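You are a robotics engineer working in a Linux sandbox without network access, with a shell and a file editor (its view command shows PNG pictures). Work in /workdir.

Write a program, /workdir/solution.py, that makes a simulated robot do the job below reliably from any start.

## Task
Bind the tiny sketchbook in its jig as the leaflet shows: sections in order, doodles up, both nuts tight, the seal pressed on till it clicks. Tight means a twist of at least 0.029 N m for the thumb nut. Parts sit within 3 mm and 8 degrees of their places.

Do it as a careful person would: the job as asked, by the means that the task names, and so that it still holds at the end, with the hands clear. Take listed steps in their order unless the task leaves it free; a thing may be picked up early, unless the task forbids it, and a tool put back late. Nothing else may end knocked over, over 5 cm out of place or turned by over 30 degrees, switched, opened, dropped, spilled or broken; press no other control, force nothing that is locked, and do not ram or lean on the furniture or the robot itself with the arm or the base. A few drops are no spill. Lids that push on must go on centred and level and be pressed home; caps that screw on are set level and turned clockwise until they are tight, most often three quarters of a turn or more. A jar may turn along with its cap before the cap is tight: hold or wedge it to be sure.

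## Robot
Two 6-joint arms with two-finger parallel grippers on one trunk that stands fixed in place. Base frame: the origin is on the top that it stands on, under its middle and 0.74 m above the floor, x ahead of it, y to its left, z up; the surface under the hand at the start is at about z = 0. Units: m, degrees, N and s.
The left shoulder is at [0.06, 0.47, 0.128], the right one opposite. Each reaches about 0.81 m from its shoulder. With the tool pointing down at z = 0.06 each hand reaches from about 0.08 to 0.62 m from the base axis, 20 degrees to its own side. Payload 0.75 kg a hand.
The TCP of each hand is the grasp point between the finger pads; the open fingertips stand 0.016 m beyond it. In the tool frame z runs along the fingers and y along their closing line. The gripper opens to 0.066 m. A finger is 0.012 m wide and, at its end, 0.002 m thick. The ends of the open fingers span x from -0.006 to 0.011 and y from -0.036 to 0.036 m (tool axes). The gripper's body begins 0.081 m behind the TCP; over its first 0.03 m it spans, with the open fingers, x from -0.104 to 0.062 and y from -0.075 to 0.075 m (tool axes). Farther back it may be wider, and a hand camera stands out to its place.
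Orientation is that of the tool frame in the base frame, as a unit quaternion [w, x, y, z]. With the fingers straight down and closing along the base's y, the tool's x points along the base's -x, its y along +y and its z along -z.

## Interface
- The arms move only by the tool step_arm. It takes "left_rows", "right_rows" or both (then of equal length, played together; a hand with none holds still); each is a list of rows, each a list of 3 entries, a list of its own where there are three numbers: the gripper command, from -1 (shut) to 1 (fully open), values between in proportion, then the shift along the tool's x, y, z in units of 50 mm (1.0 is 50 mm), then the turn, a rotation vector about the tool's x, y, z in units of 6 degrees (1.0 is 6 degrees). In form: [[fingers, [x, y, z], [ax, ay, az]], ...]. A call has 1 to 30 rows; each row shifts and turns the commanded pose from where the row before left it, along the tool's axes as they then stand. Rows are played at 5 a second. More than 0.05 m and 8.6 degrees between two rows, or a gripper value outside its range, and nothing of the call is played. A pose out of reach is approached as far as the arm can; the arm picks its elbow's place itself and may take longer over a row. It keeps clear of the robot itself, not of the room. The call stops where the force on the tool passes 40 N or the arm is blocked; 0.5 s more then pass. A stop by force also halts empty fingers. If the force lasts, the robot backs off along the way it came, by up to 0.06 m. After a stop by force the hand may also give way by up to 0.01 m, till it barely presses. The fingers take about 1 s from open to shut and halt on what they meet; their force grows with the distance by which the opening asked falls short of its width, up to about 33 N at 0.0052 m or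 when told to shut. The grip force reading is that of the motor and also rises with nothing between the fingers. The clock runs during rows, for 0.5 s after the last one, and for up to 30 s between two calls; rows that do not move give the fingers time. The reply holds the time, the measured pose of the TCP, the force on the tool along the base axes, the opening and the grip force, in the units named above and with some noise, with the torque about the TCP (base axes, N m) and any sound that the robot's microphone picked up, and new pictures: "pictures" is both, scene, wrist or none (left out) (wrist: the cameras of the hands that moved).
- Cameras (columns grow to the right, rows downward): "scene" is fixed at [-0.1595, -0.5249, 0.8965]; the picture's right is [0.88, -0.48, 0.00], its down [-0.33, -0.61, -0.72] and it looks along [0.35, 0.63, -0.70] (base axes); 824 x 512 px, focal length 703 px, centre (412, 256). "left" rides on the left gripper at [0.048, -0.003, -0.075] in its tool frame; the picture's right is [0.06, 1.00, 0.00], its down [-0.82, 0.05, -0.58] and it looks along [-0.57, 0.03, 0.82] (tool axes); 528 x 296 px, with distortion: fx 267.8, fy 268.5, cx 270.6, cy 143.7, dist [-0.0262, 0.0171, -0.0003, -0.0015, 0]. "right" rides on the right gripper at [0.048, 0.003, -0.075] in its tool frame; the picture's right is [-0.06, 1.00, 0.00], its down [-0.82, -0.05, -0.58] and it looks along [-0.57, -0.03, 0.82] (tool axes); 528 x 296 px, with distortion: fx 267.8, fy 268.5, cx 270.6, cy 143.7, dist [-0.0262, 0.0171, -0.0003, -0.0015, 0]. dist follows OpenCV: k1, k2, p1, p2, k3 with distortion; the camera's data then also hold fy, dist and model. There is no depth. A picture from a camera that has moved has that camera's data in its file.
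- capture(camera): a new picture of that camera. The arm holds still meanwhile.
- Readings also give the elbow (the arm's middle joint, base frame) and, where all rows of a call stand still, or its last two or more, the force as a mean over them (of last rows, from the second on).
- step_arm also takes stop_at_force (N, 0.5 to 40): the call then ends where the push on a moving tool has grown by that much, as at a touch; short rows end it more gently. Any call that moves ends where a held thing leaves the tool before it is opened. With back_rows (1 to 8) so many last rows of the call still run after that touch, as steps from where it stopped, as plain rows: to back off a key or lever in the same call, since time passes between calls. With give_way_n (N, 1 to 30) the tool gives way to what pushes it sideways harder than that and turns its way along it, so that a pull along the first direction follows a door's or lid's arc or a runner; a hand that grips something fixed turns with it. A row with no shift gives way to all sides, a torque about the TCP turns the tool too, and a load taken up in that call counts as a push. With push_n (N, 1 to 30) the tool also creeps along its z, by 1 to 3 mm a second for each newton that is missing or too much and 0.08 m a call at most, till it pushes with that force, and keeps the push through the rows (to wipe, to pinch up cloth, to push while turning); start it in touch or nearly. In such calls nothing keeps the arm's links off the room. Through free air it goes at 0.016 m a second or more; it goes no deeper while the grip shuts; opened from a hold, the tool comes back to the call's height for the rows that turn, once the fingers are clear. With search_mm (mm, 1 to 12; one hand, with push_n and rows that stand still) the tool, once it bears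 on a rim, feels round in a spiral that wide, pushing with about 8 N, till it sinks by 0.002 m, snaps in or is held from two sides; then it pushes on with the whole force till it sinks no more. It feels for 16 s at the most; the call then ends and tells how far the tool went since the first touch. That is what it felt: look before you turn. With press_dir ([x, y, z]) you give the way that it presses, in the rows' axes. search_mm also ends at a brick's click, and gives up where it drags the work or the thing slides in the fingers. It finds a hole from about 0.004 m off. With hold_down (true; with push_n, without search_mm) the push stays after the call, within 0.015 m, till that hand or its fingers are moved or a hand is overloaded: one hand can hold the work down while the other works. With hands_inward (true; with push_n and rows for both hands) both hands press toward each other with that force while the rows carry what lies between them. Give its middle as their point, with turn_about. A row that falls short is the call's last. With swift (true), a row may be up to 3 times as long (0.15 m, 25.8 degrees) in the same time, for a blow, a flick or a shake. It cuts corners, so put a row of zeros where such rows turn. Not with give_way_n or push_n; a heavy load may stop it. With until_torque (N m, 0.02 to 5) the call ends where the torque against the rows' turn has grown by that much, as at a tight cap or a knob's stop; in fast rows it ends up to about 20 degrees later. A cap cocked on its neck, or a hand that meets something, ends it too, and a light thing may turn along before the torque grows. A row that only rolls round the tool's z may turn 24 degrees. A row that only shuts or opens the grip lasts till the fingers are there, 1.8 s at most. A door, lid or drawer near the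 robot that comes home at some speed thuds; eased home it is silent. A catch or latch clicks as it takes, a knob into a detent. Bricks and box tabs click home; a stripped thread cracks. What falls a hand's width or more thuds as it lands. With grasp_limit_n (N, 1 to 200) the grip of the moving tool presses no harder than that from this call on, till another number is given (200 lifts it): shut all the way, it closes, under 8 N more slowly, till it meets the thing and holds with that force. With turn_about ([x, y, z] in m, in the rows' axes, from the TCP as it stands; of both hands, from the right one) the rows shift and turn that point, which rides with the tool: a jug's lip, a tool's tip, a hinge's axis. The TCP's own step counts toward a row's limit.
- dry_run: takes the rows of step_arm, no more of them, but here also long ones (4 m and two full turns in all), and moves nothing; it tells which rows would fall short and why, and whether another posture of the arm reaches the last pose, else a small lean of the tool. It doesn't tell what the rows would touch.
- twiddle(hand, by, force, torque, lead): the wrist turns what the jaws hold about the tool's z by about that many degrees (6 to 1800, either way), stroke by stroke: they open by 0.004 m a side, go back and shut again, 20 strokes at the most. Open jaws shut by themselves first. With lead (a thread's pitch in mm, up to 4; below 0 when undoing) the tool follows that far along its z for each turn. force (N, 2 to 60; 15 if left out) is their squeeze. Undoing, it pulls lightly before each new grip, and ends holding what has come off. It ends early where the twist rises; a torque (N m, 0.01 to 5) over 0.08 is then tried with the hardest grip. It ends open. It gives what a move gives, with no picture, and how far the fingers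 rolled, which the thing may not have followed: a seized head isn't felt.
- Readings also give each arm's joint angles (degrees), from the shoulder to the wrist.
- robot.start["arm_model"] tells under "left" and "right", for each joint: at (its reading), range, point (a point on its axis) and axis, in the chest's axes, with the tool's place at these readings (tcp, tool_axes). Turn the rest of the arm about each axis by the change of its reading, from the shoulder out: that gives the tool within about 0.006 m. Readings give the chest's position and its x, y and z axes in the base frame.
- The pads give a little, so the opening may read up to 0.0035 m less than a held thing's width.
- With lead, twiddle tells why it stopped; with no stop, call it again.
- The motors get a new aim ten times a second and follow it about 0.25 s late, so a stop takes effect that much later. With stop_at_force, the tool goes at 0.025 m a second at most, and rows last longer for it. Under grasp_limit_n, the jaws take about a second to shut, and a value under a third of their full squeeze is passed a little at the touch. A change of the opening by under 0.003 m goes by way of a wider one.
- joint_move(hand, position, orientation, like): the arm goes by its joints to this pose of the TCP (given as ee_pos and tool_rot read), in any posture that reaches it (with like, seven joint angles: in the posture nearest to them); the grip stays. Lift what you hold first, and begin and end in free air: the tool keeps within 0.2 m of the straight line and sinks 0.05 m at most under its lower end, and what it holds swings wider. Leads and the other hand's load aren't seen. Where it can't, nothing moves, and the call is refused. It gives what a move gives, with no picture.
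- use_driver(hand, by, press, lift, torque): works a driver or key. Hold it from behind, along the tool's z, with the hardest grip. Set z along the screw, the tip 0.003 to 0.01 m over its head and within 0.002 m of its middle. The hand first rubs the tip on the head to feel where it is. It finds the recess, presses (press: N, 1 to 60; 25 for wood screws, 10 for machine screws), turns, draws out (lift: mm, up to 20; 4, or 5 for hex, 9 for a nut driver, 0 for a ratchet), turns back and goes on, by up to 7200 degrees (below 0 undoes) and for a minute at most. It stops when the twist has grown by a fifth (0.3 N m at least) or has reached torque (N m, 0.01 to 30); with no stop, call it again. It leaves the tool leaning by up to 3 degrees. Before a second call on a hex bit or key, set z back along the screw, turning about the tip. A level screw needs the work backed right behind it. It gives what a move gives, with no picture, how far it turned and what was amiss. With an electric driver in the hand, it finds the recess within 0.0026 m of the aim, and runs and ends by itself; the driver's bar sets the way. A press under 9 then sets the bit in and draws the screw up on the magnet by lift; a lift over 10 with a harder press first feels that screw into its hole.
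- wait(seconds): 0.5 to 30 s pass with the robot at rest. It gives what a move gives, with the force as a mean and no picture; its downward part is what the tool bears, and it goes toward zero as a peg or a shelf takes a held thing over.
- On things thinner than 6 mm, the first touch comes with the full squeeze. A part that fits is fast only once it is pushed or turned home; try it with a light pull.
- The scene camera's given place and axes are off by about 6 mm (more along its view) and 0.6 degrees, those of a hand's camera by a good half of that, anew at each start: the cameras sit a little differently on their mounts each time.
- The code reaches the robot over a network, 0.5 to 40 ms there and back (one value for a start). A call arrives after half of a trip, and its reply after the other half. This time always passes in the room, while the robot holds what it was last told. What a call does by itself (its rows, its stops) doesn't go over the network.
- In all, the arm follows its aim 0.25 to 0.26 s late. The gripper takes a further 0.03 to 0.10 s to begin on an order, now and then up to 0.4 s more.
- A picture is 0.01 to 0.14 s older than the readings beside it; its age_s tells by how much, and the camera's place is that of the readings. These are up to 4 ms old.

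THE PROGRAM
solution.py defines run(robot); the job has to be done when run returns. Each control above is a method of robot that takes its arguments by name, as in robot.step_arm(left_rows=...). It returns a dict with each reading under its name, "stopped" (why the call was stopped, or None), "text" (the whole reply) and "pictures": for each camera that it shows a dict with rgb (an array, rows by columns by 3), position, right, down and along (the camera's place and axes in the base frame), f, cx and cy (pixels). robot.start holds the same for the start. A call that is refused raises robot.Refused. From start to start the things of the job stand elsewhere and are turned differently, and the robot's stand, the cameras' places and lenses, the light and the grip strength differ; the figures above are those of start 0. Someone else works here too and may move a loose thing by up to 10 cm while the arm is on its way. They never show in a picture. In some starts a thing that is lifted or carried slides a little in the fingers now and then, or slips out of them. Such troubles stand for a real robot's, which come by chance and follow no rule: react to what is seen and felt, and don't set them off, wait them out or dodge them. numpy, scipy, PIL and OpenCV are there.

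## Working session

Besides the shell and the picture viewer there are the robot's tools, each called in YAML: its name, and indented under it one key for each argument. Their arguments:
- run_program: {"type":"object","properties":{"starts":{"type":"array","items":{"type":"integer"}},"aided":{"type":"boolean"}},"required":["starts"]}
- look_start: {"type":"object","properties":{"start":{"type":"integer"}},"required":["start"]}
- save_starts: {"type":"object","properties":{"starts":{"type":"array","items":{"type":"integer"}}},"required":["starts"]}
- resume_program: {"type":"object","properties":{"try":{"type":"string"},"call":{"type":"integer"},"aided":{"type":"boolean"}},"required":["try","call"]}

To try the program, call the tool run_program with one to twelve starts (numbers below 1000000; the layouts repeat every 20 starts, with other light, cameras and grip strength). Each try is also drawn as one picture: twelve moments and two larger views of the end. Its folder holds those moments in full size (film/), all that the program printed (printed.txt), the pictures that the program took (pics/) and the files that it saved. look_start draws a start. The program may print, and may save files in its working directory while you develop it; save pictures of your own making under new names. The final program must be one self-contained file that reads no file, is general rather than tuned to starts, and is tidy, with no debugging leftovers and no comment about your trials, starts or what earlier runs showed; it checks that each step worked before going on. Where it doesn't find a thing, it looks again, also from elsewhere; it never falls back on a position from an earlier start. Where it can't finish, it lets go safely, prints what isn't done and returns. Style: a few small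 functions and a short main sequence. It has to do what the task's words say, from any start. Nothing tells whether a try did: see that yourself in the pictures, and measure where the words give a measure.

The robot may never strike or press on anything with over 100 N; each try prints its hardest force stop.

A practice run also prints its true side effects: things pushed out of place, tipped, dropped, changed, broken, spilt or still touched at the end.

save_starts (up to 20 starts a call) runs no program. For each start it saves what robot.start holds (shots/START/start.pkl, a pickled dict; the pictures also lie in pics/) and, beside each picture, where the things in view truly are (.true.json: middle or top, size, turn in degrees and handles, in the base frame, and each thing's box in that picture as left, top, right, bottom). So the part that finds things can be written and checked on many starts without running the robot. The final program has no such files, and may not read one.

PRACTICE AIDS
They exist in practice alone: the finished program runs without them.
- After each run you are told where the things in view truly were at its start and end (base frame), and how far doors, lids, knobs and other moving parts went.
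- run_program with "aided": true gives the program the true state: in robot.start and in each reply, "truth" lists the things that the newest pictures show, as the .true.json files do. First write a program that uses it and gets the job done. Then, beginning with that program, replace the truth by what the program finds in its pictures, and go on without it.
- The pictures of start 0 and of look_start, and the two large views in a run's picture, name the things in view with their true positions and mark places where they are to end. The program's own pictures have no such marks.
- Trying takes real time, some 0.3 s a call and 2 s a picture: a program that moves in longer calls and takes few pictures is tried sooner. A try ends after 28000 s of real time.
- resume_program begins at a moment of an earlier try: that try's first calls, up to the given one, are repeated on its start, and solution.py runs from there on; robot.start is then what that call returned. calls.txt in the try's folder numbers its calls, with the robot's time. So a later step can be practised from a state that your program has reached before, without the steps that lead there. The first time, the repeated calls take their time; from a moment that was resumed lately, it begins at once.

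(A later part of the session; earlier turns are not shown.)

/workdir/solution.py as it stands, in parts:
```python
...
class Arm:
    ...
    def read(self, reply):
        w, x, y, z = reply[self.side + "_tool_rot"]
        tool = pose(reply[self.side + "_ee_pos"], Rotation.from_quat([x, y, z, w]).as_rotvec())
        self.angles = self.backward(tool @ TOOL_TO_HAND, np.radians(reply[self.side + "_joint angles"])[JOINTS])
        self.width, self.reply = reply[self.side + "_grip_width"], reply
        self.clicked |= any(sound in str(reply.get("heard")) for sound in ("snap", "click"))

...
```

```bash
cd /workdir; sed -n 900,1414p solution.py
```

```text
    def over_jig(self, points, margin=0):
        return np.all(np.abs(apply(inverse(self.jig), points)[..., :2]) < np.array([55, 70]) * MM + margin, -1)

    def ground(self, points):
        """The height of the book, the jig or the table under these points."""
        x, y, _ = apply(inverse(self.jig), points).T / MM
        book = JIG_BED + self.level - STRIP.height * (STRIP in self.stack) * (y < 11)
        return np.where((np.abs(x) < 24) & (np.abs(y) < 21), book, JIG_TOP * self.over_jig(points))

    def blocked(self, points):
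        """Whether one of these points lies in the jig, its corner guides or the book."""
        x, y, z = apply(inverse(self.jig), points).T / MM
        guides = (np.abs(np.abs(x) - 24) < 7) & (np.abs(np.abs(y) - 21) < 7) & (z < 40.5)
        book = (np.abs(x) < 24) & (np.abs(y) < 21) & (z < self.ground(points) / MM - 1)
        posts = (np.hypot(np.abs(x) - 16, y - 17) < 4) & (z < 62) & (self.level > 0)
        return np.any(guides | book | posts | self.over_jig(points, 2 * MM) & (z < JIG_TOP / MM - 2.5))

    def route(self, arm, goal):
        """Up, across and down to a pose, no higher than the way needs."""
        height = 0.08
        if self.jig is not None and arm.reaches(goal):
            way = [arm.forward(q)[0][:3, 3] for q in np.linspace(arm.angles + arm.offsets, arm.backward(goal), 16)]
            height = 0.08 if np.any(self.over_jig(way, 25 * MM)) else 0.05
        legs = [shift(z=height - T[2, 3]) @ T for T in (arm.hand, goal) if T[2, 3] < height - 10 * MM]
        return [leg for leg in legs if arm.reaches(leg)] + [goal]

    def make_room(self, arm, goal):
        """Takes the other hand away from where this one is to go."""
        other, side = (self.right, -1) if arm is self.left else (self.left, 1)
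        if side * (other.hand[1, 3] - goal[1, 3]) < 0.26 and apart(other.hand, goal) < 0.34:
            y = side * max(side * goal[1, 3] + 0.29, 0.1)
            away = [upright((0.28, y, 0.11), yaw) for yaw in (yaw_of(other.hand), np.pi / 2)]
            other.move(*self.route(other, away[0] if other.reaches(away[0]) else away[1]))

    def travel(self, arm, goal):
        self.make_room(arm, goal)
        arm.move(*self.route(arm, goal))

    def is_clear(self, arm, goal):
        """Whether a hand can take up a pose, with a little to spare toward its arm's base and the trunk."""
        ways = [(place - apply(goal, (0, 0, 0.1))) * (1, 1, 0) for place in (arm.pivots[0], np.zeros(3))]
        spares = [way * 10 * MM / np.linalg.norm(way)
                  for way, close in zip(ways, (0.21, 0.15)) if np.linalg.norm(way) < close]
        if spares and arm.reaches(goal):
            self.make_room(arm, goal)
        return arm.reaches(goal) and all(arm.gets_to(pose(spare) @ goal) for spare in spares)

    def look_from(self, arm, goal):
        """Takes a picture from a pose, or from higher up where the open fingers have no room."""
        while self.jig is not None and self.blocked(apply(shift(z=-4 * MM) @ goal, finger_points(0, OPEN))):
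            goal = shift(z=5 * MM) @ goal
        arm.opening = OPEN
        self.travel(arm, goal)
        arm.resync()
        return arm.look()

    def find_jig(self):
        for y in (0.16, 0.08, 0.24, 0.32, 0.0):
            jig = sight_jig(self.look_from(self.left, survey_pose(0.22, y)), edges=JIG_PLATE)
            if jig is not None:
                return at_height(jig, 0)
        raise Trouble("the jig is not to be seen")

    def calibrate(self):
        """Looks at the jig from several sides, to learn its place, the arms' errors and the table's colour."""
        jig, sightings = self.find_jig(), []
        eyes = {self.left: apply(jig, [(-0.02, -0.07, 0.18), (-0.09, 0, 0.2), (-0.07, 0.1, 0.17), (0.06, 0.04, 0.21),
                                       (0, 0.075, 0.17)]),
                self.right: [(0.36, -0.1, 0.28), (0.28, -0.06, 0.22), (0.15, 0, 0.24), (0.2, -0.06, 0.31)]}
        for arm in eyes:
            tints = []
            for goal in filter(arm.reaches, [gaze(arm, eye, jig[:3, 3] + (0, 0, JIG_TOP)) for eye in eyes[arm]]):
                view = self.look_from(arm, goal)
                seen = sight_jig(view, jig)
                if seen is not None:
                    sightings.append((arm, arm.angles, inverse(view.camera) @ seen))
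                    around = rectangle(0.15, 0.17, 0, 5 * MM)[:, :3]
                    tints.append(view.tints_at(seen, around)[view.seen(view.pixels(apply(seen, around)))])
            if len(tints) < 2:
                raise Trouble(f"the {arm.side} camera does not find the jig")
            arm.table = np.median(np.vstack(tints), 0)
        self.jig = calibrate(list(eyes), sightings, jig)
        self.book = self.stud = self.jig @ shift(z=JIG_BED)

    def follow_jig(self):
        """Looks whether the jig has been moved, and with it the book. A part that lies on it may hide it."""
        stand = gaze(self.left, apply(self.jig, (0, 0.075, 0.17)), apply(self.jig, (0, 0, JIG_TOP)))
        seen, rim = sight_jig(self.look_from(self.left, stand), self.jig, JIG_PLATE), apply(self.jig, JIG_RIM[:, :3])
        with suppress(Trouble):
            moved = (self.find_jig() if seen is None else at_height(seen, 0)) @ inverse(self.jig)
            if np.abs(apply(moved, rim) - rim).max() > 2.5 * MM:
                self.jig, self.book, self.stud = moved @ self.jig, moved @ self.book, moved @ self.stud

    def scan(self, arm, x, y):
        """Takes a picture from high up. Gives the areas in it to be searched: the table, the jig and the stack."""
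        view = self.look_from(arm, survey_pose(x, y))
        middle = view.on_plane([view.centre], 0.013)[0]
        on_jig = [(view, apply(self.jig, (0, 0, z)), radius)
                  for z, radius in ((JIG_TOP, 0.09), (JIG_BED + self.level, 0.04))]
        return [(view, middle, 0.2)] + on_jig * bool(self.over_jig(middle, 0.08))

    def survey(self):
        """Takes new pictures of the whole table, each time from somewhat different places."""
        x, dy = [(0.2, 0), (0.17, 0.065), (0.26, -0.03)][self.surveys % 3]
        self.surveys += 1
        stands = [(self.right, x + 0.03, y) for y in (-0.06, -0.2)] + [(self.left, 0.08, 0.06)]
        stands += [(self.left, x, y) for y in (0.09, 0.23, 0.37, 0.51)]
        self.areas = [area for arm, x, y in stands for area in self.scan(arm, x, y + dy)]

    def look_around(self, T):
        x, y = np.clip(T[:2, 3] - (0.06, 0), (0.08, -0.3), (0.3, 0.55))
        arm, y = (self.left, max(y, 0.05)) if y > 0 else (self.right, min(y, -0.05))
        self.areas[:0] = self.scan(arm, max(x, 0.2) if abs(y) > 0.27 else x, y)

    def places(self, part):
        """Where a part may lie: where it was last, where it shows well, where it shows faintly; then all anew."""
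        hint, self.hint = self.hint, None
        if hint is not None:
            yield hint
            self.look_around(hint)
        for attempt in range(3):
            if attempt or not self.areas:
                self.survey()
            tried, faint = [], []
            is_new = lambda T: self.may_take(T) and all(apart(T, S) > 0.015 for S in tried)
            for area in list(self.areas):
                for T, score in spot(part, *area):
                    if score > 0.7 and is_new(T):
                        tried.append(T)
                        yield T
                    elif score > 0.2:
                        faint.append((T, score))
            for T, _ in sorted(faint, key=lambda fit: -fit[1]):
                if is_new(T) and len(tried) < 3 + attempt:
                    tried.append(T)
                    yield T

    def choose(self, part, T, keep=None, aim=None):
        """An arm that can take the part, and its grip.

        The arm to keep comes first, best with the aim that it has; else the left one, which does the binding. Grips
        that failed come last, and before them those that lean or give a grazing view.
        """
        def rank(option):
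            arm, grip = option
            grasp = T @ grip.pose
            failures, stays = sum(alike(S, grasp) for S in self.failed), arm is keep and alike(aim, grasp)
            awkward = abs(wrap(yaw_of(grasp) - (0 if arm is self.left else np.pi))) * (not isinstance(part, Page))
            order = 0 if arm is self.left and grip.final else 1 if arm is self.right else 2
            return (failures, not stays, grip.lean < -20, arm is not keep, grip.lean != 0, order,
                    grip.final == part.round, awkward)

        grips = [grip for grip in part.grips() if not (part.round and grip.final and T[2, 3] > 0)]
        for arm, grip in sorted([(arm, grip) for arm in (self.left, self.right) for grip in grips], key=rank):
            grasp = T @ grip.pose
            if (tilt_of(grasp) < 40 * DEG and not self.blocked(apply(grasp, finger_points(grip.span, grip.opening)))
                    and arm.reaches(lifted(part, T) @ grip.pose)
                    and self.is_clear(arm, grasp) and self.is_clear(arm, grasp @ shift(y=3 * MM, z=40 * MM))):
                return arm, grip
        return None, None

    @contextmanager
    def trying(self, grasp, T):
        """Keeps in mind where the part is and which grasp failed, should there be trouble."""
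        try:
            yield
        except Trouble:
            self.failed.append(grasp)
            self.hint = T
            raise

    def sight(self, arm, part, T, stand):
        """Looks from close by for a part that should be about there. Gives its pose, or None."""
        lowest, highest = (JIG_TOP, 0.06) if self.over_jig(T[:3, 3]) else (0, PEDESTAL)
        middle, eyes, tops = np.r_[T[:2, 3], np.clip(T[2, 3], lowest, highest)], [], []
        for aside in (20 * MM, -10 * MM) if part.round else (0,):
            beside = stand @ shift(x=aside)
            view = self.look_from(arm, beside if aside and self.is_clear(arm, beside) else stand)
            for z in (middle[2], lowest):
                fits = spot(part, view, np.r_[middle[:2], z], 0.02 if eyes else 0.05, None if part.round else T)
                fits = [T for T, score in fits if score > part.least_score and self.may_take(T)]
                if fits:
                    break
            else:
                return None
            middle = fits[0][:3, 3]
            eyes.append(view.camera[:3, 3])
            tops.append(apply(fits[0], (0, 0, part.height)))
        if part.round:
            top = crossing(eyes, tops)
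            around = np.median(view.tints_at(fits[0], circle(0, 0, 0, 14 * MM, 16)[:, :3]), 0)
            least = self.ground(top) + part.height
            if top[2] < least + 3.5 * MM or np.hypot(*around[:2]) < 0.1:
                top = np.r_[view.on_plane(view.pixels(top), least)[0, :2], least]
            return shift(*(top - (0, 0, part.height)))
        return fits[0]

    def locate(self, part):
        """Brings an open hand over the part. Gives the arm, its grip and the part's pose."""
        for T in self.places(part):
            arm, grip = self.choose(part, T)
            for attempt, allowed in enumerate(np.outer((1, 1, 2, 2), spread(10, 15, 12, 15))):
                if arm is None:
                    break
                aim, looker = T @ grip.pose, arm
                with self.trying(aim, T):
                    T = self.sight(arm, part, T, aim @ shift(y=3 * MM, z=35 * MM))
                arm, grip = (None, None) if T is None else self.choose(part, T, looker if attempt else None, aim)
                if arm is looker and np.all(np.abs(vector(inverse(aim) @ T @ grip.pose)) < allowed):
                    return arm, grip, T
        raise Lost(f"the {part.name} is not to be found")

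    def pick(self, arm, part, grip, T):
        """Takes the part at this pose. How high a round part sits in the fingers is felt from the table."""
        grasp = T @ grip.pose
        arm.fingers(grip.opening)
        if apart(arm.hand, grasp) > 0.06:
            self.travel(arm, grasp @ shift(z=35 * MM))
        if part.round and grip.final:
            arm.move(grasp @ shift(z=20 * MM), at_height(grasp, -3 * MM), speed=0.2, learn=False)
            grasp = shift(z=arm.hand[2, 3]) @ grasp
            arm.move(grasp, speed=0.2, learn=False)
        else:
            arm.lower(grasp)
        if grip.span < 20 * MM:
            arm.settle(grasp, within=0.7 * MM)
        arm.fingers(0, grasp_limit_n=10)
        if abs(arm.width - grip.span + 0.5 * MM) > 2.5 * MM:
            raise Trouble("the fingers closed on something else or on nothing")
        arm.held, arm.span = shift(0, *(inverse(arm.hand) @ grasp)[1:3, 3]) @ inverse(grip.pose), arm.width
        if part.round and not grip.lean:
            arm.held = pose(arm.held[:3, 3])
        for view, _, _ in self.areas:
            view.hide(view.pixels(apply(T, circle(0, 0, part.height / 2, max(part.depth / 2, 10 * MM), 8)[:, :3])))

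    def let_go(self, arm, rise=25 * MM):
        arm.release(min(OPEN, arm.width + 12 * MM))
        arm.move(shift(z=rise) @ arm.hand, speed=0.4, learn=False)

    def relay(self, arm):
        """Sets the held part down on the table, where the left arm can take it the way it needs to."""
        goals = [upright(HANDOVER, yaw * DEG) @ inverse(arm.held) for yaw in (0, 45, -45, 90, -90, 135, -135, 180)]
        goal = next((T for T in goals if arm.reaches(shift(z=50 * MM) @ T) and self.is_clear(arm, T)), goals[0])
        self.travel(arm, shift(z=25 * MM) @ goal)
        arm.lower(shift(z=max(0, -0.5 * MM - goal[2, 3])) @ goal)
        self.hint = at_height(arm.hand @ arm.held, 0)
        self.let_go(arm)

    def fetch(self, part):
        """Gets the part into the left hand."""
        for _ in range(4):
            arm, grip, T = self.locate(part)
            with self.trying(T @ grip.pose, T):
                self.pick(arm, part, grip, T)
            arm.move(lifted(part, T) @ grip.pose, speed=0.4, learn=False)
            if arm is self.left and grip.final:
                return
            self.relay(arm)
        raise Trouble(f"the {part.name} could not be taken the right way")

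    def unload(self, arm):
        """Sets down what a hand holds and lifts it clear. Tells whether the part had slipped out."""
        if arm.held is not None:
            arm.play([arm.aim] * 5)
            if abs(arm.width - arm.span) > 1.5 * MM:
                arm.held = None
                return True
            arm.move(shift(z=12 * MM) @ arm.hand, speed=0.2, learn=False)
            self.relay(arm)
        elif arm.hand[2, 3] < 0.07:
            self.let_go(arm)
        return False

    def recover(self):
        """Empties the hands after a step that failed, and looks where a part that slipped out has got to."""
        for arm in (self.left, self.right):
            if self.unload(arm):
                self.look_around(arm.hand)

    def withdraw(self):
        for arm in (self.left, self.right):
            try:
                self.unload(arm)
                goals = [at_height(arm.hand, z) for z in (0.1, 0.14) if z > arm.hand[2, 3]]
                for goal in filter(arm.reaches, goals):
                    arm.move(goal, speed=0.5)
            except (Trouble, arm.robot.Refused) as trouble:
                print(f"While clearing away: {trouble}")
# ---------------------------------------------------------------- binding

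FREE_RUN = 1900 * DEG  # a nut turns at least this far down its post before it meets the strip
FREE_TWIST = 0.07      # N m that the joints' friction may feign; this is well over what makes a nut tight
SLIP_TWIST = 0.15      # N m under which a nut slips in the fingers
NUT_HELD = 9.7 * MM, 14 * MM


def measure(bench, part):
    """Looks how the part sits in the left hand."""
    arm = bench.left
    view, T = arm.look(), arm.hand @ arm.held
    if part.round:
        T, score = best_fit(view, part, T @ np.array(part.variants), spread(3, 0.1, 0.1, 0.01) * [0.1, 1, 1, 1, 1, 1])
    else:
        T, score = best_fit(view, part, [T @ tipped(x) for x in (0, 8, 16, -8)], spread(3, 1.5, 4, 3))
    if score < (0.2 if part.round else 0.35):
        raise Trouble(f"the {part.name} has shifted in the fingers")
    arm.held = inverse(arm.hand) @ T


def enter(bench, part, goal, depth):
    """Lines the held part up just over a pose, then dips it with the shoulder, which moves it least aside."""
    arm = bench.left
    bench.travel(arm, shift(z=10 * MM) @ goal @ inverse(arm.held))
    measure(bench, part)
    angles = arm.backward(goal @ inverse(arm.held))
    up = np.eye(6)[1] / arm.forward(angles)[1][2, 1]
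    over = arm.forward(angles + 2.5 * MM * up)[0]
    arm.move(over, speed=0.2)
    arm.settle(over, apply(arm.held, (0, part.hole_y, 0)))
    arm.move(arm.forward(arm.angles + arm.offsets - (2.5 * MM + depth) * up)[0], speed=0.06, learn=False)


def inspect(bench):
    """Looks at the book from over the posts."""
    return bench.look_from(bench.left, bench.book @ shift(y=6 * MM, z=POST_TOP + 10 * MM))


def verify(bench, view, part, goal, allowed):
    """Makes sure that a part lies where it should. Gives its pose."""
    leans = [tipped(x, y) for x, y in ((0, 0), (5, 0), (-5, 0), (0, 5), (0, -5))]
    T, score = best_fit(view, part, goal @ np.array(leans), spread(3, 1.5, 3, 3))
    if score < 0.4 or np.any(np.abs(vector(inverse(goal) @ T)) > allowed):
        bench.hint = T
        raise Trouble(f"the {part.name} does not lie in its place")
    return T


def find_stud(bench, view):
    """Takes note of where the tip of the front cover's stud is."""
    tip = bench.book @ shift(0, STUD_Y, bench.level - STRIP.height - FRONT.height + STUD_TOP)
    rim, doubt = circle(0, 0, 0, 1.3 * MM, 16), spread(2, 0.01, 0.01, 0.01)
    fits = [view.fit(rim, tip @ shift(x * MM, y * MM), doubt, (3, 2, 1.5), view.tints[..., 2])
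            for x in (-1, 0, 1) for y in (-1.5, 0, 1.5)]
    bench.stud = max(fits + [(tip, 0.2)], key=lambda fit: fit[1])[0]


def follow_posts(bench, view, nuts=0):
    """Takes note of where the posts stand. They hardly show against the strip, but that fits them closely."""
    if STRIP in bench.stack:
        for nut in bench.seats[:nuts]:
            view.hide(view.pixels(apply(nut, np.vstack([circle(0, 0, z, 7 * MM, 12)[:, :3] for z in (0, 12 * MM)]))))
        strip = bench.book @ shift(0, POST_Y, bench.level - STRIP.height)
        starts = [strip @ shift(y=y * MM) for y in (0, -2, 2)]
        T, score = best_fit(view, STRIP, starts, spread(2, 0.1, 0.1, 2))
        if score > 0.4:
            bench.book = at_height(T @ shift(y=-POST_Y), JIG_BED)
        find_stud(bench, view)
    else:
        T, score = view.fit(BACK.marks(view.eye(bench.book)), bench.book, spread(2, 0.1, 0.1, 2), (3, 2, 1.5))
        if score > 0.7:
            bench.book = bench.book @ nudge(0.5 * vector(inverse(bench.book) @ T))


def lay_cover(bench, part):
    """Lays the back cover between the jig's guides, spine first."""
    bed = bench.jig @ shift(y=0.5 * MM, z=JIG_BED)
    enter(bench, part, bed @ shift(z=5 * MM) @ tipped(-3), 5 * MM)
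    bench.let_go(bench.left, 22 * MM)
    view = inspect(bench)
    T = verify(bench, view, part, bed, spread(2, 2.5, 3, 2.5))
    bench.book = best_fit(view, part, [at_height(T, JIG_BED)], spread(2, 0.1, 0.1, 2))[0]
    bench.stack.append(part)
    follow_posts(bench, view)


def thread(bench, part):
    """Puts a part over both posts and lays it on the stack."""
    arm, on = bench.left, bench.book @ shift(y=POST_Y - part.hole_y)
    if arm.held[0, 0] < 0:
        on = on @ upright((0, 0, 0), np.pi)
    for _ in range(3):
        enter(bench, part, on @ shift(z=POST_TOP), 6 * MM)
        measure(bench, part)
        if apply(inverse(bench.book) @ arm.hand @ arm.held, (0, part.hole_y, 0))[2] < POST_TOP - 2 * MM:
            break
    else:
        raise Trouble(f"the {part.name} misses the posts")
    arm.move(on @ shift(z=bench.level + max(0, arm.held[2, 3]) + 0.7 * MM) @ inverse(arm.held), speed=0.1, learn=False)
    bench.let_go(arm, POST_TOP - bench.level)
    view = inspect(bench)
    verify(bench, view, part, on @ shift(z=bench.level), spread(2.5, 3.5, 6, 5))
    bench.stack.append(part)
    follow_posts(bench, view)


def dip(bench, part, tip, depth):
    """Lowers a round part over the tip of a pin. Where it only bears on the tip, it is tried a little aside."""
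    arm = bench.left
    arm.clicked = False
    for x, y in ((0, 0), (0, 0.9), (0, -0.9), (0.9, 0), (-0.9, 0)):
        enter(bench, part, tip @ shift(x * MM, y * MM), depth)
        if arm.clicked or (inverse(tip) @ arm.hand @ arm.held)[2, 3] < -1.5 * MM:
            return
    raise Trouble(f"the {part.name} does not go on")


def take_nut(arm, seat):
    """Opens, rolls back as far as the wrist goes and takes the nut anew, with the hand's axis on the post."""
    stand = lambda z=0: upright(apply(seat, (0, 0, (3.2 + z) * MM)), yaw_of(arm.hand))
    arm.release(20 * MM)
    if apart(arm.hand, seat) > 2 * MM:
        arm.move(shift(z=12 * MM) @ arm.hand, stand(12), speed=0.2, learn=False)
    height = arm.hand[2, 3] - seat[2, 3]
    if apart(arm.hand, seat) > 2 * MM or not 2 * MM < height < 8 * MM or tilt_of(arm.hand) > 1.5 * DEG:
        arm.move(stand(2.5), speed=0.2, learn=False)
    arm.resync()
    arm.roll(arm.roll_left() - 2 * ROLL, 23 * DEG, arm.slack(arm.angles))
    arm.settle(stand(), within=0.5 * MM)
    if apart(arm.hand, seat) < 2 * MM:
        arm.fingers(0, grasp_limit_n=28)


def has_nut(arm, seat):
    return NUT_HELD[0] < arm.width < NUT_HELD[1] and apart(arm.hand, seat) < 3 * MM


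def find_seat(bench):
    """Looks anew where the post stands on which a nut has been started."""
    with suppress(Trouble):
        bench.let_go(bench.left)
        bench.follow_jig()
        follow_posts(bench, inspect(bench), bench.nuts + 1)
    return bench.seats[bench.nuts]


def tighten(bench, seat):
    """Runs the nut down stroke by stroke, then turns in short steps till the twist beyond friction has added up."""
    arm, turned, excess = bench.left, 0, 0
    for _ in range(18):
        with suppress(Trouble):
            take_nut(arm, seat)
        if not turned and 1.5 * MM < arm.width < 4.5 * MM:
            break
        if arm.width < NUT_HELD[0]:
            seat = find_seat(bench)
        hold, path = arm.leaning(), []
        while has_nut(arm, seat) and arm.roll_left() > 20 * DEG:
            step = (110 if turned < FREE_RUN else 20) * DEG
            slipped = arm.roll(step, 16 * DEG, hold) or not has_nut(arm, seat)
            if turned > FREE_RUN:
                excess = max(0, excess + (SLIP_TWIST if slipped else arm.twist) - FREE_TWIST)
            if excess > SLIP_TWIST:
                return
            if slipped:
                break
            turned, hold, path = turned + step, arm.aim, path + [arm.hand[:2, 3]]
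        if len(path) > 2 and turned < FREE_RUN:
            seat = upright((*np.mean(path, 0), seat[2, 3]))
    raise Lost("a nut does not get tight") if turned else Trouble("the nut has come off its post")


def screw(bench, part):
    """Starts a nut on a free post and turns it tight."""
    arm, seat = bench.left, bench.seats[bench.nuts]
    dip(bench, part, at_height(seat, JIG_BED + POST_TOP), 4.5 * MM)
    arm.roll(min(arm.roll_left(), 180 * DEG), 15 * DEG, arm.leaning())
    tighten(bench, seat)
    bench.nuts += 1
    with suppress(Trouble):
        bench.let_go(arm, 15 * MM)
        follow_posts(bench, inspect(bench), bench.nuts)


def press(bench, part):
    """Sets the seal on the stud and presses it till it clicks."""
    arm = bench.left
    dip(bench, part, bench.stud, 3.5 * MM)
    arm.fingers(0, grasp_limit_n=25)
    for force in (3, 6, 12):
        arm.push(force)
        if arm.clicked:
            break
    else:
        raise Trouble("the seal does not click")
    bench.let_go(arm, 20 * MM)
    verify(bench, inspect(bench), part, bench.stud @ shift(z=FRONT.height - STUD_TOP), spread(2, 3, 10, 180))


def install(bench, part, put):
    """Fetches a part and puts it in, and tries again if that fails."""
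    for attempt in range(8):
        try:
            if attempt:
                bench.recover()
            if attempt > 1:
                bench.follow_jig()
            bench.fetch(part)
            return put(bench, part)
        except (Trouble, bench.left.robot.Refused) as trouble:
            print(f"{part.name}: {trouble}")
    raise Lost(f"the {part.name} could not be put in")


def run(robot):
    bench = Bench(robot)
    steps = [(BACK, lay_cover), *[(page, thread) for page in PAGES], (FRONT, thread), (STRIP, thread),
             (NUT, screw), (NUT, screw), (SEAL, press)]
    try:
        bench.calibrate()
        while steps:
            install(bench, *steps[0])
            steps.pop(0)
    except (Trouble, Lost, robot.Refused) as reason:
        print(f"Stopped, since {reason}. Not bound in: {', '.join(part.name for part, _ in steps)}.")
    bench.withdraw()
```

```bash
cd /workdir/dev; ls src; cat build.py; f=$(grep -l "While clearing away" src/*); tail -c 200 $f | cat -A | tail -4
```

```text
a_geom.py
b_shapes.py
c_view.py
d_arm.py
e_calib.py
f_parts.py
g_bench.py
h_job.py
import sys,glob
src=''.join(open(f).read() for f in sorted(glob.glob('/workdir/dev/src/[a-z]_*.py')))
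for f in sys.argv[1:]: src+='\n'+open(f).read()
open('/workdir/solution.py','w').write(src.rstrip()+'\n'); open('/workdir/dev/S.py','w').write(src)
 goal in filter(arm.reaches, goals):$
                    arm.move(goal, speed=0.5)$
            except (Trouble, arm.robot.Refused) as trouble:$
                print(f"While clearing away: {trouble}")$
```

```bash
cd /workdir/dev; printf '\n\n' >> src/g_bench.py; cp /workdir/solution.py /tmp/before.py; python build.py; diff /tmp/before.py /workdir/solution.py; cd /workdir; python -c "import ast;ast.parse(open('solution.py').read());print('ok')"; (python -m pyflakes solution.py 2>&1 | head); md5sum solution.py; cp solution.py dev/final_solution.py
```

```text
1187a1188,1189
> 
> 
ok
python3.13: No module named pyflakes
01d75d910349e80f1fd5fd03ace9202a  solution.py
```

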